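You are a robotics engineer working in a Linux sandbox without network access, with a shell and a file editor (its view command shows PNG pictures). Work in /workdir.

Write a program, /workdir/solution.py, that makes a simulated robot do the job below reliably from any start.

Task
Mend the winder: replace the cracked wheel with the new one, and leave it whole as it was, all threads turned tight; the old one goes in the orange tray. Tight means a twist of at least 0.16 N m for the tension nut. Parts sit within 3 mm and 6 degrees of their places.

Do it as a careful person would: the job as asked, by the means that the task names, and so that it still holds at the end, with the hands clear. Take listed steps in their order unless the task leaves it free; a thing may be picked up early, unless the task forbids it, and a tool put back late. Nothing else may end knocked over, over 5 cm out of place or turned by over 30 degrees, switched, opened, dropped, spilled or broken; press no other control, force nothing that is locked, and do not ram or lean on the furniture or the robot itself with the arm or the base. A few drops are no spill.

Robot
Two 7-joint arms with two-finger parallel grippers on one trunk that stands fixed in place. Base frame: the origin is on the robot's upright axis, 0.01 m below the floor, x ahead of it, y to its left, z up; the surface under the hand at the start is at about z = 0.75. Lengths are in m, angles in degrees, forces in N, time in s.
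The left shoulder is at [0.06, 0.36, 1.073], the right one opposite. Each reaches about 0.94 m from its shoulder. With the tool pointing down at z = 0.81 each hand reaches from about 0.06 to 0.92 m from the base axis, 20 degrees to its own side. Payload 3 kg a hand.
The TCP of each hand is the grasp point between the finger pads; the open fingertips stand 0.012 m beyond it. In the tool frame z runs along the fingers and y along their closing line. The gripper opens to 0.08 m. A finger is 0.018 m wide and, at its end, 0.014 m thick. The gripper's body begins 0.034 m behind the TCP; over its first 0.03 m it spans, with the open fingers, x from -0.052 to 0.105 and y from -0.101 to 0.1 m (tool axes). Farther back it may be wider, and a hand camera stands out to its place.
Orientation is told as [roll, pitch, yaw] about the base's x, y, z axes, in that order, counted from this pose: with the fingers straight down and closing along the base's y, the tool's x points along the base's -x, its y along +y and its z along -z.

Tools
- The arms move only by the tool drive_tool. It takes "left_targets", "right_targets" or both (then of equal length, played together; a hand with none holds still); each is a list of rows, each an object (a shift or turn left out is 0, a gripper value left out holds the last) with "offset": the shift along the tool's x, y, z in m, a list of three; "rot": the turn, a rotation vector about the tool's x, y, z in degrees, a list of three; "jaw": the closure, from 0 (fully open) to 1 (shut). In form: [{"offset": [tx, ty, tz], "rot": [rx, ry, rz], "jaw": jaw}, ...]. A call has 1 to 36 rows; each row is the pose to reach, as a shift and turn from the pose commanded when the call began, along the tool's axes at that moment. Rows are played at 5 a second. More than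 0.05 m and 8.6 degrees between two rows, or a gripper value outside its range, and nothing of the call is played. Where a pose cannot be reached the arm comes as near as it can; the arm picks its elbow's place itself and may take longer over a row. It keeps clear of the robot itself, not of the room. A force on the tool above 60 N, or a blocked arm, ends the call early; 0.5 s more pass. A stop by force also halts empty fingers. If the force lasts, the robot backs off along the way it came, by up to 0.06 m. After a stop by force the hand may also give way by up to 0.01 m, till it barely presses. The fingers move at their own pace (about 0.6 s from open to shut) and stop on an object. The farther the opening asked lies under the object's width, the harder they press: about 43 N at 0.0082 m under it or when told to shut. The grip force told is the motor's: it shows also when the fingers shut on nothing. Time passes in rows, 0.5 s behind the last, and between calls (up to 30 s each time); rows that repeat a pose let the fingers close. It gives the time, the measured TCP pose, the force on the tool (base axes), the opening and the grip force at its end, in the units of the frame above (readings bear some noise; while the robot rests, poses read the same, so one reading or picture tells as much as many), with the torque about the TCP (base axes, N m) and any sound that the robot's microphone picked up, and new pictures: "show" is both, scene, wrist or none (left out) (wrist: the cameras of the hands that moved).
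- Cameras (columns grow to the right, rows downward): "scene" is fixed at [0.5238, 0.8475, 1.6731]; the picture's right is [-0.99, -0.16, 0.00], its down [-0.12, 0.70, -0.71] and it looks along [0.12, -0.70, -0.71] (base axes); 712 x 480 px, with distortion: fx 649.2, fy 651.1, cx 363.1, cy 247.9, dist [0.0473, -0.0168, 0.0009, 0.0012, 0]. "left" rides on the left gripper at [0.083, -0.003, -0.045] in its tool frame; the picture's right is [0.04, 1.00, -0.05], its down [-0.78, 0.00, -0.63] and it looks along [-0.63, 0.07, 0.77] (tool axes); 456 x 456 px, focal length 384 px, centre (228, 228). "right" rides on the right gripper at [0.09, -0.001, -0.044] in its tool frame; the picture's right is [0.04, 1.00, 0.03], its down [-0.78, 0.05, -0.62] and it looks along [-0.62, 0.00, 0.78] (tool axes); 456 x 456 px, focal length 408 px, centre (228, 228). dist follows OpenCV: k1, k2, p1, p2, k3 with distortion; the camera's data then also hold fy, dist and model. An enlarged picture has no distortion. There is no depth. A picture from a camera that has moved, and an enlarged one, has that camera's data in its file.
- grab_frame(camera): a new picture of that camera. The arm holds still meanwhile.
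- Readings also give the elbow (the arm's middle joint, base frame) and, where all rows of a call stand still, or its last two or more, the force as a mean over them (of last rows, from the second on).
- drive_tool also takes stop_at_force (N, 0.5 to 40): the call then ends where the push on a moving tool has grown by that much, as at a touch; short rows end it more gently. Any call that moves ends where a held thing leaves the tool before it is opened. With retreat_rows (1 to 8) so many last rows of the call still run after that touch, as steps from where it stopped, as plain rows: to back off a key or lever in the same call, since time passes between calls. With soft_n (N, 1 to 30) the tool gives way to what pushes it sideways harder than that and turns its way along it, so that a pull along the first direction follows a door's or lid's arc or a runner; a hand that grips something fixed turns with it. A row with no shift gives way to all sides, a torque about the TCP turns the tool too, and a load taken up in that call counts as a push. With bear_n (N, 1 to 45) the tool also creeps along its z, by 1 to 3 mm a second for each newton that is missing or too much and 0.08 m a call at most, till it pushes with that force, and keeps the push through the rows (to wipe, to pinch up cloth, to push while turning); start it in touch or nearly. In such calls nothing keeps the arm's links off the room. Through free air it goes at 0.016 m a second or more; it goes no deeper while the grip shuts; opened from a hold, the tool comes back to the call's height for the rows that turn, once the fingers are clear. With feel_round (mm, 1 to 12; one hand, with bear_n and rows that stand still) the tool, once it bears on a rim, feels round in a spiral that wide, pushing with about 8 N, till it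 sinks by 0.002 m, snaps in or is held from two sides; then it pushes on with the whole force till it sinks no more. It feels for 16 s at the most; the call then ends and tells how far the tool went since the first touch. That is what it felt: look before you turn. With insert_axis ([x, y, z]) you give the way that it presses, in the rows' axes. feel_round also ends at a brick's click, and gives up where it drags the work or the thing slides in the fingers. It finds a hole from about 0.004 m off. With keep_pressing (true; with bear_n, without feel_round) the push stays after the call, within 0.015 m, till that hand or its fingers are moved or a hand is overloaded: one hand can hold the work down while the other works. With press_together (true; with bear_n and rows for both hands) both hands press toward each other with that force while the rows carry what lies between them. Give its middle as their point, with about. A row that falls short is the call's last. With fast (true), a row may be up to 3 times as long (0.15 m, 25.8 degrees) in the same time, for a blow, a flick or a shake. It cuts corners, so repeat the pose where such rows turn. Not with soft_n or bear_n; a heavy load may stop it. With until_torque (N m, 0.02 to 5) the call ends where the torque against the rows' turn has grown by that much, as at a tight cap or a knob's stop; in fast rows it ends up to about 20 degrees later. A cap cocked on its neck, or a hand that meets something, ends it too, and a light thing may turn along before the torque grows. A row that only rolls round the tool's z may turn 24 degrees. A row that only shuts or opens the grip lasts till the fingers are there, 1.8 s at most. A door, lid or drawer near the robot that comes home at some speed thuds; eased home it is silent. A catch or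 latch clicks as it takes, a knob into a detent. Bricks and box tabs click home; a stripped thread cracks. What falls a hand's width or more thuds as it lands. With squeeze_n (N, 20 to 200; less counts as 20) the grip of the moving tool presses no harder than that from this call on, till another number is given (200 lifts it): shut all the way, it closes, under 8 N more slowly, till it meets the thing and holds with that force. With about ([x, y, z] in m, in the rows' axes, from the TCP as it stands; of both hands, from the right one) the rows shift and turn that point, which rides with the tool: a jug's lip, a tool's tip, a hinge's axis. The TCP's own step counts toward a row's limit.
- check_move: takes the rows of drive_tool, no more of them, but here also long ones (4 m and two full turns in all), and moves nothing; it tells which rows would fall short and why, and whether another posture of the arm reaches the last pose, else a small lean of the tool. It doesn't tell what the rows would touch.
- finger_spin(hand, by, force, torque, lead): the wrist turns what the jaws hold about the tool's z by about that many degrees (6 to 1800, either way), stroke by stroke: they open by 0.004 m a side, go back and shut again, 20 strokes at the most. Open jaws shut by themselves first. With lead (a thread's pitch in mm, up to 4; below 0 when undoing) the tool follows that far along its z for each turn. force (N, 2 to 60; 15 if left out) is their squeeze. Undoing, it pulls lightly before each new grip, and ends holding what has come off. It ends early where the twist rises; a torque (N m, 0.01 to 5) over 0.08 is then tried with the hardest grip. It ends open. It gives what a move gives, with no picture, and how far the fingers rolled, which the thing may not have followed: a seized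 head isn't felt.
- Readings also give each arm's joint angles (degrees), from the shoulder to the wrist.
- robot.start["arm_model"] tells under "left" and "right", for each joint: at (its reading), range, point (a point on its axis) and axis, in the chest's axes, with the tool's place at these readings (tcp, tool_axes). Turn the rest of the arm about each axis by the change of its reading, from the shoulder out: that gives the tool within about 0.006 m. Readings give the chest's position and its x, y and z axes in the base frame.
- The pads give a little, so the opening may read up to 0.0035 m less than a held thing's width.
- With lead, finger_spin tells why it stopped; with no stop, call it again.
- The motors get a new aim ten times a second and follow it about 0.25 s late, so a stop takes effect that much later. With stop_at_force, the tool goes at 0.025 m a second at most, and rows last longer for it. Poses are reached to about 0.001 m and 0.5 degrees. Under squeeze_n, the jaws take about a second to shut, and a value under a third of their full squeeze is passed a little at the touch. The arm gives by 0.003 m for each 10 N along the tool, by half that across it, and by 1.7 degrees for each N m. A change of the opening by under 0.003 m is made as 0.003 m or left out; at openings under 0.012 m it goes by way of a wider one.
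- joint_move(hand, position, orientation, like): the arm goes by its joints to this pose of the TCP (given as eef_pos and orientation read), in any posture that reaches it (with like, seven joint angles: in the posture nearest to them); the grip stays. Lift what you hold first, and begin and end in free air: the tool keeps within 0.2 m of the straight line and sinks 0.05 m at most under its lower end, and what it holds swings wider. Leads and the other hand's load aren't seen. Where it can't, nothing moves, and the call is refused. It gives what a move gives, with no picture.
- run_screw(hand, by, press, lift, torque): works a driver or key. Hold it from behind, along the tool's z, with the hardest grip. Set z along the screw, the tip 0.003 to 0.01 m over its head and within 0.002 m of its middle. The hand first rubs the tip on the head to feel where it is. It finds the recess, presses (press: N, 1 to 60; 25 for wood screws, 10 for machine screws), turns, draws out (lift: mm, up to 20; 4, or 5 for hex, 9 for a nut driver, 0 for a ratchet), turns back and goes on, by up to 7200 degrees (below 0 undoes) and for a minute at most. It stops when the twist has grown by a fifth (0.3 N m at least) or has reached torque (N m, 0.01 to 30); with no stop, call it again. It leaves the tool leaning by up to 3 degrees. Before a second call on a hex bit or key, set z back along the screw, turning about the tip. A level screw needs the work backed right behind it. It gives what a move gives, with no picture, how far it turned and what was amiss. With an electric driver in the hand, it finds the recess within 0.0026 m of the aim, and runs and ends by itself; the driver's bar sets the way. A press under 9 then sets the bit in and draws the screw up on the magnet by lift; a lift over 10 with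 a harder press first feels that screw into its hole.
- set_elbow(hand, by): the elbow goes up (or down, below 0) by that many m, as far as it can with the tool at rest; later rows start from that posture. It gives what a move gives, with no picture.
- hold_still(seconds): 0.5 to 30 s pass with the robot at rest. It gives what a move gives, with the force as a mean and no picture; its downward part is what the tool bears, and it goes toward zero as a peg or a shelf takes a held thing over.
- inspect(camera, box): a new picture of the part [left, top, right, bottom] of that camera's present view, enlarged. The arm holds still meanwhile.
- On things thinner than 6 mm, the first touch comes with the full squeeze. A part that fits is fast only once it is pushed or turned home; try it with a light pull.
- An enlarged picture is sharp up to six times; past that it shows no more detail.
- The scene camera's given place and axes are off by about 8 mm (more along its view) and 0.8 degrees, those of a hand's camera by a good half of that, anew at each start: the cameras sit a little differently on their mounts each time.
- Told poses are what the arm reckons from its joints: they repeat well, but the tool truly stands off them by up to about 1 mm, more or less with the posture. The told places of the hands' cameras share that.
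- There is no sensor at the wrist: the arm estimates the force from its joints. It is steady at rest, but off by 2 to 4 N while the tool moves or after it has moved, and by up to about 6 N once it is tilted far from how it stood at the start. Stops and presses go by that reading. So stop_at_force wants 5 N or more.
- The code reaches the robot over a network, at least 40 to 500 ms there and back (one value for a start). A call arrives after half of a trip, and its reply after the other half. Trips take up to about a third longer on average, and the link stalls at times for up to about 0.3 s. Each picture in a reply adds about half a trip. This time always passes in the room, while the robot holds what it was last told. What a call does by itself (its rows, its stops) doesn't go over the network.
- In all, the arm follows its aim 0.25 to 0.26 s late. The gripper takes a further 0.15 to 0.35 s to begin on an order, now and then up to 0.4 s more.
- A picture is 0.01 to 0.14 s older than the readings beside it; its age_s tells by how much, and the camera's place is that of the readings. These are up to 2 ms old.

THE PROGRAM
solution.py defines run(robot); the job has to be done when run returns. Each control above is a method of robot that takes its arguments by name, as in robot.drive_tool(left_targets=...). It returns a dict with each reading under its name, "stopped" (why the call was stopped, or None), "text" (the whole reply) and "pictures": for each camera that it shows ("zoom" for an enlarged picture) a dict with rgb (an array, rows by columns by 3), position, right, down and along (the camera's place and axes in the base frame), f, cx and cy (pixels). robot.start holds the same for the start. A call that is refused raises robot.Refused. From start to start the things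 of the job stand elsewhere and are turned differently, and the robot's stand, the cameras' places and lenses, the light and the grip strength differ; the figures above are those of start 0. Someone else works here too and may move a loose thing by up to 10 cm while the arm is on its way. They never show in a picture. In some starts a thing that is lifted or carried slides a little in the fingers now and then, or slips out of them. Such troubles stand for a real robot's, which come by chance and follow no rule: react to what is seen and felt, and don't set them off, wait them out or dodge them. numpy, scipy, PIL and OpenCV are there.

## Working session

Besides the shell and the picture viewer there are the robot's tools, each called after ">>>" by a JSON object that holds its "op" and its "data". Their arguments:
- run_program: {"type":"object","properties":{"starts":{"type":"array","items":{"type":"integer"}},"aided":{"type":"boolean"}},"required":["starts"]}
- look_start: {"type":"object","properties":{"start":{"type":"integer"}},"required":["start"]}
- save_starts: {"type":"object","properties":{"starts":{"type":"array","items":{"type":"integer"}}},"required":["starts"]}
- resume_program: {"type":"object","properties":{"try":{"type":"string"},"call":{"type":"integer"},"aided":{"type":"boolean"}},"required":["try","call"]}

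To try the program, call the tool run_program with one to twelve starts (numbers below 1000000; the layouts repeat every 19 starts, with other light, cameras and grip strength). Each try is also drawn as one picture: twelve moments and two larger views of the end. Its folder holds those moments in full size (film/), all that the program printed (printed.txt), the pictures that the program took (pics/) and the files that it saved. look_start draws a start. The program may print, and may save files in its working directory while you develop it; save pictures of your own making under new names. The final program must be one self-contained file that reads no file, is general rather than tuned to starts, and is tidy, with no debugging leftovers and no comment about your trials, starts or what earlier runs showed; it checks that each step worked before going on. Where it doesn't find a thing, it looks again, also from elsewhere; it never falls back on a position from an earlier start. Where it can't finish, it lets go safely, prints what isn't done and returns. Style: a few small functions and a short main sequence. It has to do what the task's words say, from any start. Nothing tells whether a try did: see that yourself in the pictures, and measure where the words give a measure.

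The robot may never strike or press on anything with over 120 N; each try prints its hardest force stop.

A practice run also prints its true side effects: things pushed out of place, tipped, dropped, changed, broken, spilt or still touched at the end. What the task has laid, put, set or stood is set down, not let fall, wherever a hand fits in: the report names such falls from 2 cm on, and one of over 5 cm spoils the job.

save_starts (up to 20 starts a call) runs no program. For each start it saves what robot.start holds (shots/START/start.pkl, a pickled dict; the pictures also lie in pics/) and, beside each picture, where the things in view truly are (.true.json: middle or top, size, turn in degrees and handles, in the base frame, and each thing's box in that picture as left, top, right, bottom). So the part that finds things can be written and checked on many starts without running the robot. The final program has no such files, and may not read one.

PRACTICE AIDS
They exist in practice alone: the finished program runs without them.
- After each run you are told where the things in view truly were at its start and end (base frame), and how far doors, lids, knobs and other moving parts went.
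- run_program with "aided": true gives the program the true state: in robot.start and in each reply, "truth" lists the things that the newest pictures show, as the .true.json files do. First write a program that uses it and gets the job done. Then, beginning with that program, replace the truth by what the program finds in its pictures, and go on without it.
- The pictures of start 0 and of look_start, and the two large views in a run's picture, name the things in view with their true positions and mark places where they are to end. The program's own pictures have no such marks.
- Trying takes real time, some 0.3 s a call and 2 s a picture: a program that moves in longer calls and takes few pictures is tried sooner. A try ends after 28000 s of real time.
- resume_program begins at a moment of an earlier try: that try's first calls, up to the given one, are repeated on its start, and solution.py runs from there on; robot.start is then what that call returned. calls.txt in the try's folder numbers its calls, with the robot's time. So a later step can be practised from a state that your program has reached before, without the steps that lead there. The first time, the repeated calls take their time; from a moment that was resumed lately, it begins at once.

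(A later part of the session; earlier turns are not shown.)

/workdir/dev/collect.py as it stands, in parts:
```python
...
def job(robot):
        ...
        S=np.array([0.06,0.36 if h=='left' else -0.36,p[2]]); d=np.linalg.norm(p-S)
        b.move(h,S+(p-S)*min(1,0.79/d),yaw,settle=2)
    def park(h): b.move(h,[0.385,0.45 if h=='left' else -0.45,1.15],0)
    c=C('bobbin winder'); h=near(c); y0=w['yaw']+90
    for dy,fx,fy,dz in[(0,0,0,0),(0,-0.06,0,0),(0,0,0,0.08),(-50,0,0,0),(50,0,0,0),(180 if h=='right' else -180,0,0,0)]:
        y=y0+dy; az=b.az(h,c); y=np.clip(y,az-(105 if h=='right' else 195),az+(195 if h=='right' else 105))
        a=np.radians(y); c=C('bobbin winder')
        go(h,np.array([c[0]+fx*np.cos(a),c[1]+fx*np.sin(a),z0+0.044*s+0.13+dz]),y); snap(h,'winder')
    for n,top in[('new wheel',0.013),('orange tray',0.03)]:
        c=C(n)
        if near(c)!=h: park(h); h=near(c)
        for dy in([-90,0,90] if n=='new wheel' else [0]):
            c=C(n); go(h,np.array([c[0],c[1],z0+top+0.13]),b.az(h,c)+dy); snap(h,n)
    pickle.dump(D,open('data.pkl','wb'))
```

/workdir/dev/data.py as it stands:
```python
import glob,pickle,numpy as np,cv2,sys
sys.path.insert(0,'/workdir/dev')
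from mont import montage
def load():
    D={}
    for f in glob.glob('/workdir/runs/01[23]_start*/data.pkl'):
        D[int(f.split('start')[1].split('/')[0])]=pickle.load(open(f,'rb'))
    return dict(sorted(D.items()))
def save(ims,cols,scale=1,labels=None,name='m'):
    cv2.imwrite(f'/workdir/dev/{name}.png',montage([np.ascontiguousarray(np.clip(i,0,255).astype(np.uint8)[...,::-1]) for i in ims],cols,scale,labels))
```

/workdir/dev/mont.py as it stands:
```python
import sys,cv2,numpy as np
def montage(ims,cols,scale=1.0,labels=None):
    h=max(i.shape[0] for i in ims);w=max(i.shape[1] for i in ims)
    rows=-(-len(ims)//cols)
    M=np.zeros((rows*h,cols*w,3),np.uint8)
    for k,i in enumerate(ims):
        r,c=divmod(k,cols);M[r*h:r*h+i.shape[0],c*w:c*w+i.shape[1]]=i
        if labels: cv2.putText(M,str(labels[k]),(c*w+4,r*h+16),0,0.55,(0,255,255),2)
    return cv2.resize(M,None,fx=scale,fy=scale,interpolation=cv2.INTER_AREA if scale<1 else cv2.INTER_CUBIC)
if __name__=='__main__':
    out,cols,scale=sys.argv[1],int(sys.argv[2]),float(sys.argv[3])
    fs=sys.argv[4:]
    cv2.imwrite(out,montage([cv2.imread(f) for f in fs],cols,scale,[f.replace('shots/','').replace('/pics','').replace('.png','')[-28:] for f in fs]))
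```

View /workdir/dev/m.png

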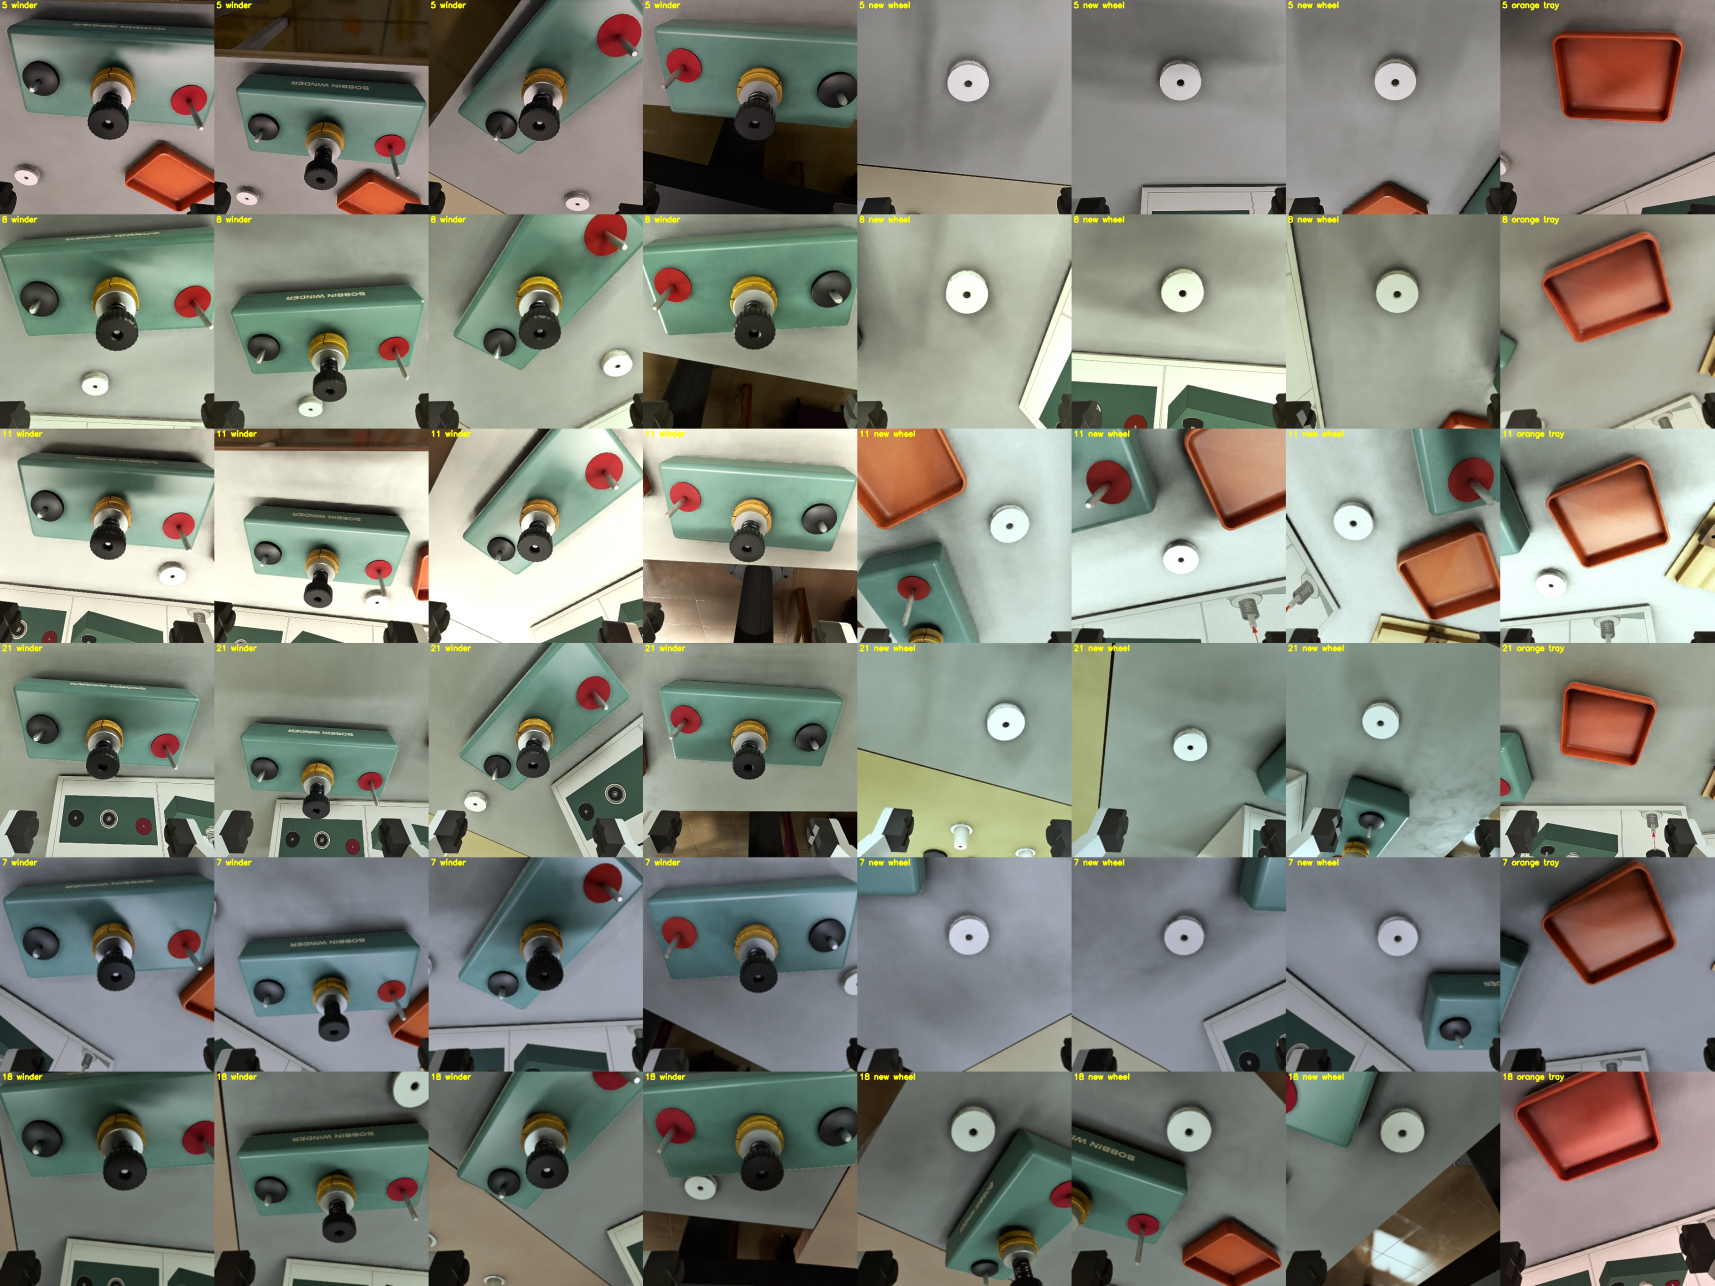

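```bash
cd /workdir; cat > dev/vis.py <<'EOF'
import cv2, numpy as np
from scipy import ndimage
from scipy.optimize import least_squares
UP=np.array([0,0,1.])
def heading(deg):
    a=np.radians(deg); return np.stack([np.cos(a),np.sin(a),0*a],-1)
class View:
    def __init__(s,pic,R,shift=np.zeros(3)):
        s.rgb=pic['rgb'].astype(np.float32); s.R=R
        s.eye=np.array(pic['position'])+R@shift
        s.axes=np.array([pic['right'],pic['down'],pic['along']]); s.f=float(pic['f']); s.c=np.array([pic['cx'],pic['cy']])-0.5
    def colours(s,P):
        q=(P-s.eye)@s.axes.T
        uv=(s.c+s.f*q[...,:2]/q[...,2:]).astype(np.float32)
        inside=((uv>=0)&(uv<=len(s.rgb)-1)).all(-1)
        return cv2.remap(s.rgb,uv,None,cv2.INTER_LINEAR,borderMode=cv2.BORDER_REPLICATE),inside
    def drop(s,p,z): return s.eye+(p-s.eye)*(z-s.eye[2])/(p[2]-s.eye[2])
    def plan(s,z):
        mid=s.drop(s.eye+s.R@[-0.55,0,1],z)
        t=np.linspace(-0.8,0.8,400)*(s.eye[2]-z)
        P=mid+np.stack(np.meshgrid(t,t,[0],indexing='ij'),-1)[:,:,0]
        return (P,*s.colours(P),t[1]-t[0])
def fit_circle(view,centre,radius):
    rays=heading(np.arange(0,360,5.)); model=rays+UP
    for span in(0.3,0.12):
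        radii=radius*np.linspace(1-span,1+span,49)
        rgb,inside=view.colours(centre+rays[:,None]*radii[:,None])
        step=np.linalg.norm(ndimage.gaussian_filter1d(np.sqrt(rgb),0.5/span,axis=1,order=1),axis=2)
        edge=radii[step.argmax(1)]
        fit=least_squares(lambda x:(model@x-edge)/0.0003,[0,0,np.median(edge)],loss='cauchy',x_scale=0.001)
        centre,radius=centre+fit.x*[1,1,0],fit.x[2]
    return centre,radius,np.mean((abs(fit.fun)<2.5)&inside[:,-1])
EOF
cat > dev/t1.py <<'EOF'
from data import *
from vis import *
D=load()
ims=[]
for st,L in D.items():
    T=L[-1]['truth']; w=T['bobbin winder']; s=w['size'][0]/0.19; z0=w['foot_top_z'][0]; c=np.array(w['centre']); c[2]=z0+0.045*s; u=heading(np.array(w['yaw']))
    A=[];b=[];info=[]
    for d in L:
        if d['tag']!='winder': continue
        v=View(d['pic'],d['R']); P,rgb,ins,cell=v.plan(c[2])
        red=(rgb[...,0]>1.8*rgb[...,1])&ins; g=rgb.max(-1); dark=(g<0.6*ndimage.grey_closing(g,int(0.045/cell)))&ins
        for k,(m,p) in enumerate([(red,c-u*0.062*s),(dark,c+u*0.062*s)]):
            m=m&(np.linalg.norm(P-p,axis=-1)<0.024)
            if m.sum()<50: continue
            q,r,f=fit_circle(v,P[m].mean(0),0.015*s)
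            if f<0.7: continue
            ray=q-v.eye; dist=np.linalg.norm(ray); ray/=dist; M=np.eye(3)-np.outer(ray,ray)
            A.append(np.hstack([M*(k==0),M*(k==1),-M@d['R'][:,:2]])); b.append(M@v.eye); info.append((k,r/(v.eye[2]-c[2]),v.eye[2],f))
    A=np.vstack(A);b=np.concatenate(b);x=np.linalg.lstsq(A,b,rcond=None)[0]
    F,Pl=x[:3],x[3:6]
    rr=[np.median([i[1]*(i[2]-x[2+3*k]) for i in info if i[0]==k])/s for k in(0,1)]
    print(st,len(info),'res %.2f'%(1e3*np.std(A@x-b)),'mid err',np.round(1e3*((F+Pl)/2-c),1),'dz %.1f'%(1e3*(F[2]-Pl[2])),'d',np.round(1e3*x[6:],1),'span %.4f'%(np.linalg.norm(F-Pl)/s),'r',np.round(rr,4),'f %.2f'%np.mean([i[3] for i in info]))
EOF
cd dev; python t1.py
```

```text
0 11 res 0.23 mid err [ 4.7  4.4 -3.4] dz -1.1 d [-2.9  2.7] span 0.1390 r [0.0163 0.0178] f 0.94
1 12 res 0.13 mid err [ 5.7 -1.6 -5. ] dz -1.5 d [-2.6 -1.3] span 0.1382 r [0.0161 0.0175] f 0.95
2 8 res 0.29 mid err [ 6.   1.2 -3. ] dz -1.6 d [ 8.2 -1.2] span 0.1394 r [0.016  0.0175] f 0.88
3 10 res 0.23 mid err [ 6.2 -0.2 -2.1] dz -0.7 d [ 2.8 -0.7] span 0.1388 r [0.0163 0.0174] f 0.89
4 12 res 0.24 mid err [ 3.7  4.9 -5.9] dz -1.5 d [ 8.  -3.4] span 0.1376 r [0.0161 0.0176] f 0.93
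5 9 res 0.18 mid err [6.6 1.1 4.1] dz -1.2 d [-2.   0.8] span 0.1390 r [0.0163 0.0175] f 0.93
6 9 res 0.31 mid err [ 5.   1.1 -0.3] dz 1.5 d [-3.5 -1.3] span 0.1387 r [0.0162 0.0179] f 0.92
7 12 res 0.10 mid err [ 1.7  5.5 -4.4] dz -1.8 d [ 4.7 -1.1] span 0.1381 r [0.016  0.0174] f 0.95
8 12 res 0.24 mid err [6.1 2.3 0. ] dz -1.9 d [-5.4 -1.7] span 0.1376 r [0.016  0.0175] f 0.89
9 12 res 0.19 mid err [ 5.4  0.3 -2.6] dz -1.7 d [ 0.7 -0.8] span 0.1391 r [0.0161 0.0176] f 0.93
10 7 res 0.23 mid err [ 5.4 -1.  -0.5] dz 0.1 d [-3.3  5.5] span 0.1392 r [0.0163 0.0176] f 0.93
11 11 res 0.27 mid err [ 6.2  1.3 -1.2] dz -1.2 d [-0.7  2.1] span 0.1396 r [0.0164 0.0175] f 0.93
13 6 res 0.15 mid err [5334.  8364.6  -14.7] dz 1.0 d [ -84.  9923.4] span 0.1392 r [0.0177 0.0186] f 0.84
14 8 res 0.20 mid err [ 6.  -1.4  6.5] dz -1.8 d [-7.   1.9] span 0.1376 r [0.0162 0.0172] f 0.96
15 12 res 0.28 mid err [6.2 1.5 2.8] dz -1.2 d [-3.3 -2.5] span 0.1390 r [0.016  0.0174] f 0.89
16 10 res 0.34 mid err [4.4 4.3 2. ] dz -2.3 d [-6.7  3.3] span 0.1372 r [0.0161 0.0172] f 0.91
17 11 res 0.22 mid err [ 5.6  1.2 -1.7] dz -1.9 d [ 2.1 -1.4] span 0.1385 r [0.0162 0.0176] f 0.93
18 7 res 0.18 mid err [5.1 2.6 3.1] dz -0.8 d [ 0.1 -2.6] span 0.1392 r [0.0161 0.0174] f 0.95
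21 11 res 0.17 mid err [ 5.5  1.6 -7.8] dz -1.7 d [4.7 0.5] span 0.1383 r [0.0162 0.0177] f 0.93
27 10 res 0.12 mid err [  6.7   2.4 -10.9] dz -1.6 d [ 0.9 -0.6] span 0.1384 r [0.0161 0.0176] f 0.91
30 11 res 0.16 mid err [ 7.5 -0.4 -6.6] dz -0.9 d [4.9 3.8] span 0.1394 r [0.0162 0.0174] f 0.95
```

```bash
cd /workdir; cat >> dev/vis.py <<'EOF'
def red(rgb,cell): return (rgb[...,0]>1.6*rgb[...,1]+5)
def darker(rgb,size,ratio):
    grey=rgb.max(-1); return grey<ratio*ndimage.grey_closing(grey,int(size))
def black(rgb,cell): return darker(rgb,0.05/cell,0.6)
def hole(rgb,cell): return darker(rgb,0.012/cell,0.8)
def blobs(view,z,colour,width):
    P,rgb,inside,cell=view.plan(z)
    labels,n=ndimage.label(ndimage.binary_fill_holes(colour(rgb,cell)&inside))
    across=1.13*cell*np.sqrt(np.bincount(labels.ravel()))
    return [P[labels==k] for k in np.flatnonzero((across>0.5*width)&(across<1.8*width)) if k]
def circles(view,z,colour,width,radius):
    fits=[fit_circle(view,(b.min(0)+b.max(0))/2,radius) for b in blobs(view,z,colour,width)]
    return [f for f in fits if f[2]>0.6 and abs(f[1]/radius-1)<0.2]
def find_winder(view,z):
    out=[]
    for felt,r,q in circles(view,z,red,0.032,0.016):
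        for plate,r2,q2 in circles(view,z+0.0014,black,0.035,0.0175):
            d=felt-plate; size=np.hypot(*d[:2])/0.1386
            if abs(size*0.016/r-1)<0.12:
                yaw=np.degrees(np.arctan2(d[1],d[0]))-90
                out.append(((felt+plate)/2-0.006*size*heading(yaw)-UP*0.0007,yaw,size,q,q2))
    return out
EOF
cat > dev/t2.py <<'EOF'
from data import *
from vis import *
import time
D=load()
for st,L in D.items():
    T=L[-1]['truth']; w=T['bobbin winder']; s=w['size'][0]/0.19; z0=w['foot_top_z'][0]; c=np.array(w['centre']); c[2]=z0+0.045*s
    N=np.array(T['new wheel']['centre']); t0=time.time()
    o=f'{st:2d} W:'
    for d in L:
        if d['tag'][:3] not in('sur','win'): continue
        v=View(d['pic'],d['R']); f=find_winder(v,0.785)
        o+=' '+('/'.join('%.0f'%(1e3*np.linalg.norm((x[0]-c)[:2])) for x in f) or '-')
    o+='   N:'
    for d in L:
        if d['tag'][:3] not in('sur','new'): continue
        v=View(d['pic'],d['R']); f=circles(v,z0+0.013*s,hole,0.007,0.019*s)
        o+=' '+('/'.join(('' if np.linalg.norm((x[0]-N)[:2])<0.025 else 'X')+'%.2f,%.1f'%(x[1]/0.019/s,x[2]) for x in f) or '-')
    print(o,'%.0fs'%(time.time()-t0))
EOF
cd dev; python t2.py
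```

```text
 0 W: - - - - 3 3 1 1 1 3 2 5   N: X0.90,0.6/X1.00,0.7/X0.89,0.7/X0.83,0.7/X0.92,0.7/X0.92,0.6/X0.89,0.6/X0.80,0.7 X1.07,0.6/1.02,0.6/X1.16,0.7/1.03,0.9 X0.91,0.6/1.02,1.0/X0.99,0.8 X0.83,0.7/X0.92,0.6/X0.85,0.7/X0.99,0.6/X0.99,0.7/X0.83,0.7/X0.83,0.7 X0.81,0.6/X0.90,0.7/X0.85,1.0/X0.89,0.6/X0.89,0.7/1.01,0.9 X0.81,0.6/0.93,0.6/X0.82,0.7/1.02,1.0/X0.89,0.8/X0.96,0.6 - X0.80,0.6 0.98,1.0 2s
 1 W: - - - - 8 9 - 6 5 5 4 -   N: X0.94,0.6/X0.85,0.6/X0.82,0.7/X0.87,0.6/X1.03,0.7/X0.84,0.6/X0.82,0.7/X0.81,0.6 - - X0.81,0.6/X0.80,0.7/X0.88,0.7 X1.05,0.7/1.00,1.0/X0.80,0.6/X0.83,0.6/X0.86,0.8 X0.89,0.6/1.00,1.0/X0.81,0.7/X0.86,0.9/X0.82,0.6 0.97,1.0 0.97,1.0 0.97,0.9 3s
 2 W: - - - - - - 11 14 11 11 - -   N: X0.81,0.6 1.02,0.8 X0.96,0.6 X0.86,0.6 X0.89,0.6/0.86,0.6/1.01,1.0 X0.95,0.6/1.02,0.8/X0.94,0.6 0.98,1.0 0.98,1.0 0.97,1.0 4s
 3 W: - - - - 5 9 7 - 5 - 8 -   N: X0.80,0.7 1.00,1.0/X0.89,0.6/X1.00,0.7/X1.03,0.6 1.00,1.0/X0.83,0.6 - X0.84,0.6/X0.81,0.6/X0.91,0.8 1.01,0.9/X0.84,0.6/X0.92,0.9 - 0.99,0.9 0.99,0.9 2s
 4 W: - - - - 6 7 6 6 7 5 6 78/3   N: X0.92,0.6/X0.89,0.9/X0.82,0.6/X0.87,0.6/X0.86,0.6 X0.80,0.7/X0.84,0.7/1.03,0.8/X0.84,0.6 0.88,0.6/1.03,0.9/X0.87,0.6 X0.81,0.7/X0.86,0.6/X0.86,1.0/X0.88,0.6/X0.91,0.6/X0.88,0.6/X0.80,0.7/X0.84,0.6 X0.82,0.7/X0.84,1.0/1.02,1.0/X0.90,0.8/X0.80,0.6 X0.84,0.7/1.05,1.0/X0.96,0.8/X0.88,0.8/X0.93,0.7 1.01,0.8 0.87,0.6/1.01,0.9 1.01,0.9 2s
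 5 W: - - - 126 3 1 3 3 2 - 3 4   N: - 1.00,0.7/X0.83,0.6/X0.84,0.7/X0.82,0.7/X0.84,0.7 - X0.84,0.6/X0.90,0.6/X0.87,0.6 X0.89,0.9/X0.89,1.0/X0.96,1.0/1.00,1.0 X0.88,0.8/1.00,1.0/X0.86,0.7 0.98,0.9 0.98,0.9 0.98,1.0 4s
 6 W: - - - - 3 5 4 3 4 4 - 2   N: X0.86,0.6/X0.81,0.6/1.02,1.0/X0.80,0.7/X0.83,0.7 X0.84,0.6/X0.86,0.6 - X0.82,0.6/X0.85,0.6/1.02,0.9/X0.85,0.7/X0.91,0.7/X0.85,0.8 X0.83,0.7/1.00,1.0/X0.83,0.7/X0.88,0.8/X0.87,0.6 1.00,1.0/X0.94,0.7/X0.87,0.7 1.01,0.9 1.01,1.0 1.01,1.0 3s
 7 W: 139/9 - - 12 9 10 4 3 117/4 2 5 3   N: X0.83,0.6/X0.83,0.6/X0.82,0.7/1.01,0.8/X0.87,0.6/X0.81,0.6/X0.84,0.7 X0.94,0.6 - X0.85,0.9/X0.86,0.7/X0.87,0.8/X0.85,0.6 X0.95,0.6/X0.88,0.9/1.01,1.0/X0.91,0.6 X0.83,0.6/X0.87,0.9/1.01,0.9/X0.90,0.8/X0.83,0.7/X0.83,0.6 0.98,1.0 0.98,1.0 0.98,0.9 3s
 8 W: - - - - 6 9 6 6 6 7 4 5   N: X0.87,0.6/X0.81,0.6 X0.89,0.8/1.01,0.9/X0.86,0.6 X0.87,0.9/1.01,1.0 X0.83,0.7 X0.88,0.9/X0.99,0.7/X0.99,0.6/X0.91,0.8/1.01,0.9 X0.89,0.6/X0.90,0.8/1.01,0.9/X0.81,0.7/X0.82,0.6 1.00,0.8 1.00,0.8 0.99,1.0 2s
 9 W: - - - 99 0 2 - - 3/89 3 2 2   N: X1.08,0.6/X0.86,0.6/X0.80,0.6/X0.97,0.6/X0.92,0.6 0.86,0.6/1.04,0.9 1.04,1.0/X0.81,0.7/X0.87,0.6 X0.84,0.9/X0.88,0.6 X0.81,0.7/X0.86,0.6/1.04,1.0/X1.03,0.6/X0.92,0.8/X0.87,0.6/X0.82,0.6 1.04,1.0/X0.90,0.8/X0.86,0.6 - 1.03,1.0 X1.15,0.8/1.03,0.9 3s
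10 W: - - - - 6 8 - 5 6/108 - - -   N: X0.85,0.6 1.01,0.9/X0.96,0.8 X1.00,0.7/1.02,1.0 - X0.84,0.6/1.03,0.7/X0.83,0.7/X0.92,0.8 X0.83,0.6/1.02,1.0 1.00,0.9 1.01,0.9 X1.13,0.9/1.01,0.9 2s
11 W: - - - - 7 11 6 10 5 8 - 7   N: X0.90,0.6/X0.87,0.6/1.04,0.8/X0.89,0.6 X0.96,0.8/X0.84,0.6 - X0.89,0.6/X0.84,0.6/X0.85,0.7 X0.84,0.6/X0.86,0.8/1.03,0.7 X0.88,0.6/X0.91,0.7/X0.83,0.7/X0.83,0.7/X0.94,0.6/X0.81,0.6/0.83,0.6/X0.90,0.8/1.04,0.8 X1.01,0.9/0.97,0.9 0.98,1.0 X1.00,1.0/X0.83,0.6/0.97,1.0 3s
13 W: - - - - 13 19 8 - 6 - - -   N: X0.91,0.7/X0.83,0.6/X0.90,0.6 1.02,1.0 - - X0.82,0.7/1.03,0.9/X0.93,0.7 1.04,1.0/X0.98,0.8/X0.83,0.6/X0.95,0.8 1.04,0.9 1.04,1.0 1.04,1.0 2s
14 W: - - - - - 7 1 - 3/99 2 2 111/4   N: X0.86,0.6/X0.82,0.6/X0.80,0.7/X0.93,0.8 - - X0.82,0.6/X0.97,0.6/X0.92,0.9/X0.89,0.6 0.99,1.0/X0.86,0.6 X0.96,0.6/0.99,1.0/X0.84,0.6/X0.91,0.8 1.03,0.9 1.03,1.0 1.03,1.0 3s
15 W: - - - - 3 6 5 8 5 5 6 4   N: X0.92,0.6/X1.00,0.6/X0.81,0.7 0.92,0.6/0.80,0.6/1.02,0.9/X0.96,0.8/X0.80,0.6 1.00,0.9 X0.86,0.6 X0.82,0.7/0.99,1.0/X0.90,0.7 X0.80,0.6/1.01,1.0/X0.93,0.8/X0.88,0.6 0.99,1.0 0.99,1.0 0.99,1.0 3s
16 W: 449 - - - 6 9 8 10 8 - 8 9   N: X0.81,0.7/X0.80,0.6/X0.85,0.6/X0.85,0.7/X0.84,0.6 1.01,1.0 1.02,1.0/X1.06,0.6 - X0.89,0.6/X0.89,1.0/X0.93,0.9/1.01,0.9 X0.92,0.8/1.02,0.9/X0.82,0.6/X0.80,0.6/X0.90,0.6 1.00,0.9 1.00,0.9/X0.80,0.6 1.00,1.0 4s
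17 W: - - - - 3 6 4 4 3 3 4 3   N: X0.81,0.6/X0.96,0.6/X1.09,0.6/X0.84,0.7/X0.87,0.6/X0.88,0.6/X0.88,0.6 1.02,0.9 1.01,1.0 X0.91,0.6/X0.83,0.6/X0.80,0.6 1.02,0.9/X0.87,1.0 X0.88,0.6/1.04,0.9/X0.97,0.7 0.99,1.0 0.99,1.0 0.99,0.9 1s
18 W: 677 - - - 6 9 7 11 7 - - 7   N: X0.86,0.7 - X1.13,0.6/X1.10,1.0/X1.03,0.6 X0.81,0.6/X0.84,0.6/X0.90,0.6 1.03,1.0/X0.87,1.0/X0.91,0.7/X0.82,0.7 1.03,1.0/X0.81,0.6/X0.98,0.9/X0.90,0.9 1.03,1.0 1.03,1.0 1.03,0.9 2s
21 W: - - - - 8 - 5 5 4 4 6 6   N: X0.86,0.6/X0.86,0.7/X0.85,0.6/X0.90,0.6/X0.90,0.7/X0.99,0.6 X0.82,0.6/0.97,0.6/1.02,0.8 - X0.88,0.6/X0.89,0.6 X0.86,0.6/X0.82,0.7/X0.88,0.8/X0.98,0.8/1.01,0.9/X0.89,0.8 X0.80,0.6/1.02,0.9 0.99,0.9 0.98,0.9 0.98,0.9 3s
27 W: - 6 5 - - - 4 7 3 5 3 -   N: X0.82,0.7 X0.98,0.6/X0.89,0.8/X0.89,0.7/1.01,1.0 X0.88,0.9/X0.96,0.9/X0.85,0.8/1.00,0.7 - 0.99,0.9 X0.95,0.6/X0.88,0.6/X0.89,0.8/1.01,0.8 X0.91,0.6 - 0.94,1.0 2s
30 W: - - - - 5 8 4 8 3/73 3 - 6   N: X0.90,0.7/X0.81,0.6/X0.85,0.6/X0.82,0.6/X0.83,0.6/X0.92,0.7/0.91,0.7/1.01,0.9 X0.87,0.6/X0.83,0.6 X0.86,0.6/X0.87,0.6 X0.88,0.7 X0.82,0.6/X0.87,0.9/1.01,0.7 X0.87,0.8/1.02,0.9/X0.85,0.6/X0.80,0.6/X0.96,0.6 X1.01,1.0/0.97,0.9 0.98,1.0 0.97,0.9 3s
```

```bash
cd /workdir; python - <<'EOF'
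s=open('dev/vis.py').read()
s=s[:s.index('def fit_circle')]
s+='''
from scipy.signal import fftconvolve
from collections import namedtuple
Circle=namedtuple('Circle','centre radius score colour')
def edges(rgb):
    tone=np.sqrt(rgb)
    gx,gy=(ndimage.gaussian_filter(tone,(1,1,0),order) for order in((1,0,0),(0,1,0)))
    return ((gx+1j*gy)**2).mean(-1)
def fit_circle(view,centre,radius):
    rays=heading(np.arange(0,360,5.))
    radii=radius*np.linspace(0.88,1.12,49)
    rgb,_=view.colours(centre+rays[:,None]*radii[:,None])
    step=np.linalg.norm(ndimage.gaussian_filter1d(np.sqrt(rgb),4,axis=1,order=1),axis=2)
    edge=radii[step.argmax(1)]
    fit=least_squares(lambda x:((rays+UP)@x-edge)/0.0002,[0,0,radius],loss='cauchy',x_scale=0.001).x
    return centre+fit*[1,1,0],fit[2]
def circles(view,z,radius,slack=0.06,least=0.45):
    P,rgb,inside,cell=view.plan(z)
    field=edges(rgb); field*=inside/(abs(field)+0.07**2)
    o=np.arange(-int(1.3*radius/cell),int(1.3*radius/cell)+1); w=o[:,None]+1j*o
    radii=radius*np.arange(1-slack,1.01+slack,0.03); scores=[]
    for r in radii:
        ring=np.exp(-(abs(w)-r/cell)**2)
        scores.append(fftconvolve(field,ring*np.exp(-2j*np.angle(w))/ring.sum(),'same').real)
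    best=np.max(scores,0); out=[]
    for i,j in np.argwhere((best==ndimage.maximum_filter(best,len(o)//2))&(best>least)):
        c,r=fit_circle(view,P[i,j],radii[np.argmax([s[i,j] for s in scores])])
        out.append(Circle(c,r,best[i,j],np.median(rgb[np.linalg.norm(P-c,axis=2)<0.8*r],0)/np.median(rgb[inside].max(-1))))
    return sorted(out,key=lambda c:-c.score)
def find_winder(view,z):
    out=[]; C=circles(view,z,0.0167,0.21)
    for felt in C:
        for plate in C:
            d=felt.centre-plate.centre; size=np.hypot(*d[:2])/0.1386
            if felt.colour[0]>1.6*felt.colour[1] and abs(size*0.016/felt.radius-1)<0.1 and abs(size*0.0175/plate.radius-1)<0.1:
                yaw=np.degrees(np.arctan2(d[1],d[0]))-90
                out.append(((felt.centre+plate.centre)/2-0.006*size*heading(yaw),yaw,size,felt,plate))
    return out
'''
open('dev/vis.py','w').write(s)
EOF
cat > dev/t2.py <<'EOF'
from data import *
from vis import *
import time
D=load()
for st,L in D.items():
    T=L[-1]['truth']; w=T['bobbin winder']; s=w['size'][0]/0.19; z0=w['foot_top_z'][0]; c=np.array(w['centre']); c[2]=z0+0.045*s
    N=np.array(T['new wheel']['centre']); t0=time.time()
    o=f'{st:2d} W:'
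    for d in L:
        if d['tag'][:3] not in('sur','win'): continue
        v=View(d['pic'],d['R']); f=find_winder(v,0.785)
        o+=' '+('/'.join(('' if np.linalg.norm((x[0]-c)[:2])<0.025 else 'X')+'%d'%(100*min(x[3].score,x[4].score)) for x in f) or '-')
    o+='   N:'
    for d in L:
        if d['tag'][:3] not in('sur','new'): continue
        v=View(d['pic'],d['R']); f=circles(v,z0+0.013*s,0.019*s)
        o+=' '+('/'.join(('' if np.linalg.norm((x[0]-N)[:2])<0.025 else 'X')+'%d,%.1f'%(100*x[2],x.colour.min()) for x in f if x.colour.min()>0.7) or '-')
    print(o,'%.0fs'%(time.time()-t0))
EOF
cd dev; python t2.py
```

```text
 0 W: - - - - 93 91 89 86 90 84 70 89   N: X53,0.8/X48,0.8/X47,0.8/X47,1.5 97,1.4/X60,1.1/X56,1.1/X53,1.1 96,1.4/X66,1.1/X64,1.2 X52,0.9/X51,0.9/X49,0.8/X47,1.5 97,1.4/X51,1.2/X45,0.7 97,1.4 98,1.4 98,1.4 98,1.4 3s
 1 W: - - - - 93 93 92 88 91/X85 86 88 88   N: X56,0.9/X45,1.4 X77,0.8/X75,0.8/X66,0.8 X64,0.9 X49,1.0/X47,1.4/X47,1.4/X45,0.8 96,1.3/X49,0.7 96,1.3/X48,1.0 96,1.2 97,1.2 97,1.3 3s
 2 W: 87/X53/X45 - - X45 - 88 87 85 88 62 73 87   N: X49,0.7/X46,0.7 96,1.4 X70,0.7 48,1.5/X46,0.9/X46,0.8/X45,0.8 97,1.6 97,1.5/X58,0.8 98,1.5 98,1.5 97,1.5 3s
 3 W: X45/X45 X46 - - 90 81 87 78 89/X45/X45 78 89 86   N: X55,0.8/X49,1.5 95,1.3/X60,1.0/X52,1.0 96,1.5/X59,1.2 X56,0.8/X48,1.1/X46,1.5/X45,0.7 61,1.5 93,1.5 94,1.5 93,1.5 96,1.5 2s
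 4 W: - - - - 90 89 89 88 91 83 89 88   N: X65,1.0/X52,0.7 97,1.3/X70,0.9/X68,0.8 98,1.3/X64,0.8/X53,0.9 X51,0.8 97,1.3 97,1.3/X55,0.8/X45,1.0 97,1.3 98,1.4 98,1.4 3s
 5 W: - - - - 96 96/X48 88 86 88 88 76 79/49   N: - 81,1.5/X72,0.7 X78,0.9/X59,0.8/56,1.5/X52,0.8 X51,0.7 95,1.5/X46,1.3 95,1.4/X48,1.3 97,1.6 97,1.4 97,1.4 3s
 6 W: - - - - 89 92 87 89 89 62 50 89   N: 96,1.3/X56,0.9/X47,0.9 - X68,0.7 97,1.3/X53,0.8/X51,0.9/X51,0.9/X46,1.3/X46,0.8 97,1.2/X47,0.9 96,1.2 97,1.5 97,1.3 98,1.3 3s
 7 W: - - - 82 88 94 91 91 93 91 90 88   N: 98,1.3 - - 63,1.3 97,1.3/X68,0.7/X49,0.9 96,1.3 97,1.4 98,1.2 98,1.3 3s
 8 W: X49 55 - - 80 X92/83 88 84 89 77 79 89   N: X57,0.8/X47,0.8/X46,1.5/X45,0.8 95,1.4/X54,0.9/X48,0.9 96,1.4/X53,1.0 X66,0.8 95,1.4 95,1.4 91,1.4 92,1.2 97,1.2 3s
 9 W: - - - - 94/X86/X46/X49 84 89 83 91 82 92 90   N: X57,0.8/X52,1.5/X52,1.6 98,1.5/X61,1.0/X60,1.1/X57,1.1/X55,0.9 98,1.5/X68,1.1/X64,1.2 X54,0.9/X53,0.8/X51,1.0/X48,1.6/X47,1.6 98,1.6/X47,1.2 98,1.6 97,1.6 98,1.5 98,1.6 3s
10 W: - - - - 86 90 57 84 89 - - 53   N: - 97,1.2/X45,0.9 96,1.2 X54,1.2/X46,1.0 72,1.3 97,1.3 97,1.2 97,1.1 97,1.3 3s
11 W: - - - - 93 92 88 88 89 90 88 88   N: 81,1.6/X53,1.2/X45,1.4 - - X51,1.8 X49,1.1/45,1.6/X45,1.4 58,1.4 96,1.3 95,1.2 97,1.2 3s
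13 W: - - - - 75 85 63 81 87 67 72 56   N: X47,0.8 97,1.1/X77,0.7/X66,0.8/X65,0.8/X64,0.7 X92,0.9/X70,0.8/X62,0.8/51,1.1 - 97,1.2 96,1.2/X46,0.8 98,1.2 98,1.3 98,1.3 2s
14 W: - - - - - 89 67 85 89 86 89 61   N: - - - X50,0.8/X47,0.7/X45,0.8/X45,0.9 97,1.3/X45,1.0 96,1.2 95,1.4 97,1.2 97,1.3 3s
15 W: - - - - 91 92 88 89 88/X45/X52 88 82 87   N: X50,0.8/X45,1.0/X45,0.8 95,1.2 95,1.2/X57,0.8 X52,0.9/X51,1.0/X48,0.8 94,1.4/X45,1.0 94,1.2 95,1.2 96,1.2 95,1.3 3s
16 W: X46 - - - 98/X74/X45 85 88 87 88 85 - 90   N: X48,0.8 98,1.3/X52,0.8 98,1.3/X63,0.9 X49,0.8/X46,0.9 98,1.4 98,1.3/X47,1.0 97,1.4 96,1.3 97,1.3 3s
17 W: - - - - 86/X45 92 89 88 90 88 85 89   N: X61,0.9/X47,0.9 96,1.1 95,1.4 X54,0.9 67,1.8/X45,1.3 93,1.3/X47,0.8 97,1.1 97,1.0 96,1.1 3s
18 W: X50 - - - 96 85 62 87 93 - - 71   N: X50,1.4/X47,1.4 X72,0.7/X70,0.7/X68,0.8/X57,1.3 X91,1.1/X72,0.9/X62,0.8 - 99,1.5 99,1.5 98,1.7 98,1.7 98,1.6 3s
21 W: 83 - - - - 83 88 82 89 82 88 90   N: - 78,1.3/X62,0.9 X77,1.0 - 94,1.6 97,1.5/X55,1.2 96,1.4 96,1.4 98,1.4 2s
27 W: - 83 92 - - X92/X47 91 85 92 82 73 82   N: X63,1.0/X57,1.0/X48,0.9/X47,1.0 97,1.5/X53,1.2 75,1.5/X48,1.0 X67,0.9/X56,1.2 95,1.7/X52,0.7 97,1.6 96,1.5 96,1.4 98,1.4 2s
30 W: - - - - 94 93 88 89 88 90 89 92   N: 97,1.4/X49,0.9/X48,1.0 X73,0.8 X68,0.8 X50,1.1/X49,1.1/X46,1.0/X45,1.0 81,1.8/X75,0.7 97,1.5/X46,0.7 96,1.7 96,1.3 97,1.3 3s
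```

```bash
cd /workdir; cat > dev/t3.py <<'EOF'
from data import *
from vis import *
D=load(); ims=[];lab=[]
def px(v,p):
    q=(p-v.eye)@v.axes.T; return tuple((v.c+v.f*q[:2]/q[2]).astype(int).tolist())
for st,L in D.items():
    T=L[-1]['truth']; w=T['bobbin winder']; s=w['size'][0]/0.19; z0=w['foot_top_z'][0]; c=np.array(w['centre']); c[2]=z0+0.045*s
    N=np.array(T['new wheel']['centre'])
    for d in L:
        v=View(d['pic'],d['R'])
        for x in find_winder(v,0.785):
            if np.linalg.norm((x[0]-c)[:2])>0.025 and min(x[3].score,x[4].score)>0.55:
                im=v.rgb.copy(); cv2.line(im,px(v,x[3].centre),px(v,x[4].centre),(255,0,255),2); ims.append(im); lab.append('%d %.2f %.2f %.2f'%(st,x[2],x[3].radius/0.016,x[4].radius/0.0175))
        for x in circles(v,z0+0.013*s,0.019*s):
            if np.linalg.norm((x[0]-N)[:2])>0.025 and x.score>0.74 and x.colour.min()>0.7:
                im=v.rgb.copy(); cv2.circle(im,px(v,x.centre),30,(255,0,255),2); ims.append(im); lab.append('%d %.2f %.2f %.2f'%(st,x.score,x.radius/0.019/s,x.colour.min()))
save(ims,7,0.5,lab); print(len(ims))
EOF
cd dev; python t3.py
```

```text
14
```

View /workdir/dev/m.png

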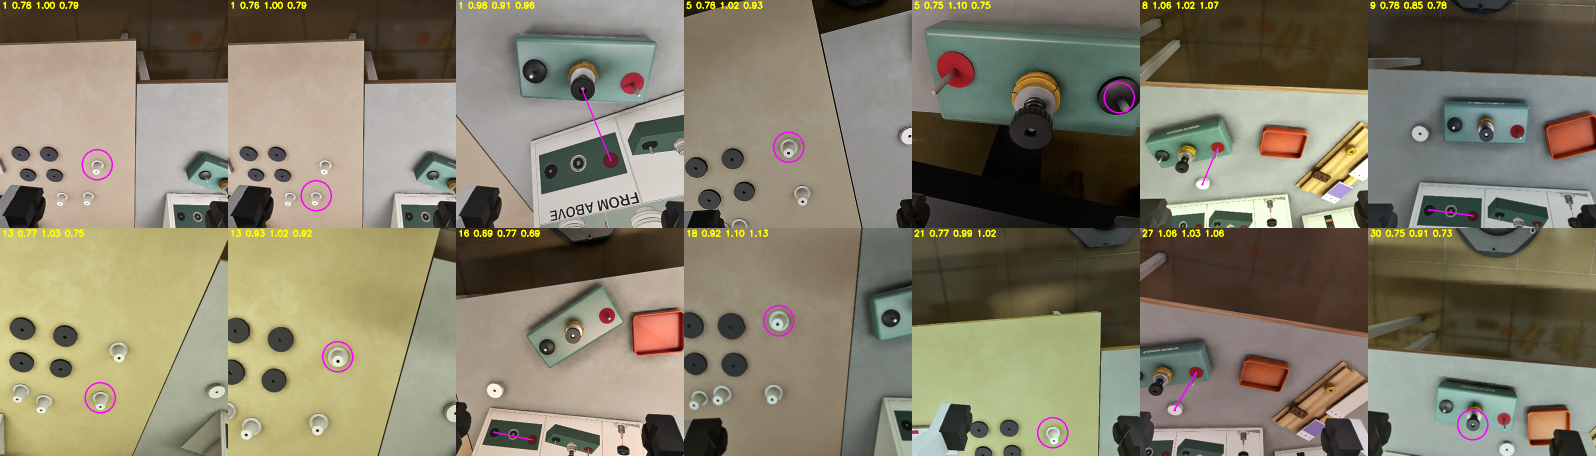

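```bash
cd /workdir; cat > dev/t4.py <<'EOF'
from data import *
from vis import *
D=load(); ims=[];lab=[]
CELL=0.002
def find_tray(view,z):
    P,rgb,inside,cell=view.plan(z)
    labels,n=ndimage.label((rgb[...,0]>1.5*rgb[...,1])&(rgb[...,0]>0.4*np.median(rgb[inside]))&inside)
    for k in np.flatnonzero(np.bincount(labels.ravel())*cell**2>0.002)[1:]:
        pts=P[labels==k][:,:2].astype(np.float32)
        c,size,a=cv2.minAreaRect(pts)
        if inside[ndimage.binary_dilation(labels==k)].all() and 0.07<min(size) and max(size)<0.16 and cv2.contourArea(cv2.convexHull(pts))>0.85*np.prod(size): return c,size,a
for st,L in D.items():
    T=L[-1]['truth']; w=T['bobbin winder']; s=w['size'][0]/0.19; z0=w['foot_top_z'][0]; c=np.array(w['centre']); c[2]=z0
    G=np.stack(np.meshgrid(np.arange(0.3,1.05,CELL),np.arange(-0.75,0.75,CELL),[z0],indexing='ij'),-1)[:,:,0]
    near=np.full(G.shape[:2],9.); plain=np.zeros(G.shape[:2],bool); M=np.zeros(G.shape); o=f'{st} {np.round(np.array(T["orange tray"]["size"]),3)}'
    for d in L[:6]:
        v=View(d['pic'],d['R']); rgb,ins=v.colours(G); dist=np.linalg.norm(G-v.eye,axis=2); use=ins&(dist<near); near[use]=dist[use]
        t=find_tray(v,0.74+0.02)
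        if t: o+=' %s%s'%(np.round(1e3*(np.array(t[0])-T['orange tray']['centre'][:2])).astype(int),np.round(1e3*np.sort(t[1])).astype(int))
        M[use]=rgb[use]; plain[use]=((abs(edges(rgb))<0.12**2)&(rgb.mean(-1)>0.4*np.percentile(v.rgb,90)))[use]
    print(o)
    room=ndimage.distance_transform_edt(plain)*CELL
    labels,n=ndimage.label(room>0.012)
    table=labels==np.bincount(labels[(labels>0)&(np.linalg.norm(G-c,axis=2)<0.2)]).argmax()
    level=(labels>0)&(np.bincount(labels.ravel())[labels]*CELL**2>0.03)|table
    depth=ndimage.distance_transform_edt(~level)*CELL-0.012
    ob=(depth>0)&np.maximum.accumulate(table,0)
    M[table]=M[table]*0.6+[0,80,0]; M[table&(room>0.04)]+=[0,0,90]; M[ob&(depth>0.033)]=M[ob&(depth>0.033)]*0.6+[100,0,0]
    for y in(-.36,.36): M[abs(np.linalg.norm(G-[0.06,y,z0],axis=2)-0.78)<0.002]=[255,255,0]
    ims.append(M[:,60:-60]); lab.append(st)
save(ims,4,0.68,lab)
EOF
cd dev; python t4.py
```

```text
0 [0.109 0.094 0.024] [-10   4][108 109] [-8  2][102 109] [ 2 -2][ 99 120] [ 4 -2][107 124]
1 [0.107 0.097 0.025] [ 3 -1][104 113] [ 2 -1][100 112]
2 [0.105 0.091 0.025] [10  2][110 112] [8 2][103 109]
3 [0.115 0.089 0.026] [ 4 -6][107 122] [ 3 -6][ 98 121] [ 4 -1][ 98 123] [ 5 -1][108 125]
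4 [0.114 0.094 0.026] [-3 11][101 115] [ 1 11][ 94 112]
5 [0.116 0.091 0.024] [-4  2][104 119] [1 1][ 96 120] [-1 -5][ 89 116] [-5 -6][ 94 119]
6 [0.116 0.085 0.027] [ 3 -2][ 89 120] [-1 -1][ 89 119] [5 1][ 82 124]
7 [0.109 0.093 0.024] [1 1][ 97 110] [1 0][ 94 108]
8 [0.115 0.086 0.023] [-10   2][ 92 116] [-17   2][ 98 116]
9 [0.115 0.088 0.024] [-9  6][ 97 121] [-5  4][ 90 118] [-2  0][104 119]
10 [0.106 0.092 0.023] [1 3][104 118] [-7 -9][102 106] [-11 -11][104 106]
11 [0.104 0.095 0.024] [-16   7][104 105] [-10   7][ 97 103] [-11  -3][102 107] [-20  -4][102 110]
13 [0.107 0.095 0.025] [ 3 -5][107 116] [ 2 -6][104 111] [ 3 -2][101 114] [ 4 -3][100 122]
14 [0.108 0.088 0.025] [-4 -1][ 98 112] [-4  0][ 93 111]
15 [0.114 0.096 0.025] [ 0 -2][110 118] [-1 -2][107 118] [2 2][106 125]
16 [0.11  0.094 0.024] [-8 -2][100 115] [-3 -3][ 95 113] [-13  -6][103 112]
17 [0.104 0.09  0.027] [ 9 -8][113 116] [ 9 -8][104 113] [ 2 -1][104 109]
18 [0.119 0.094 0.026] [ 5 10][102 127] [ 8 11][109 128]
21 [0.105 0.091 0.025] [-4  1][105 106] [-3  1][ 98 105]
27 [0.115 0.086 0.023] [-8  1][ 92 115] [-11   1][100 116]
30 [0.104 0.095 0.024] [-20   9][105 106] [-14   8][ 99 104] [ -9 -11][100 101] [-14 -11][100 108]
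```

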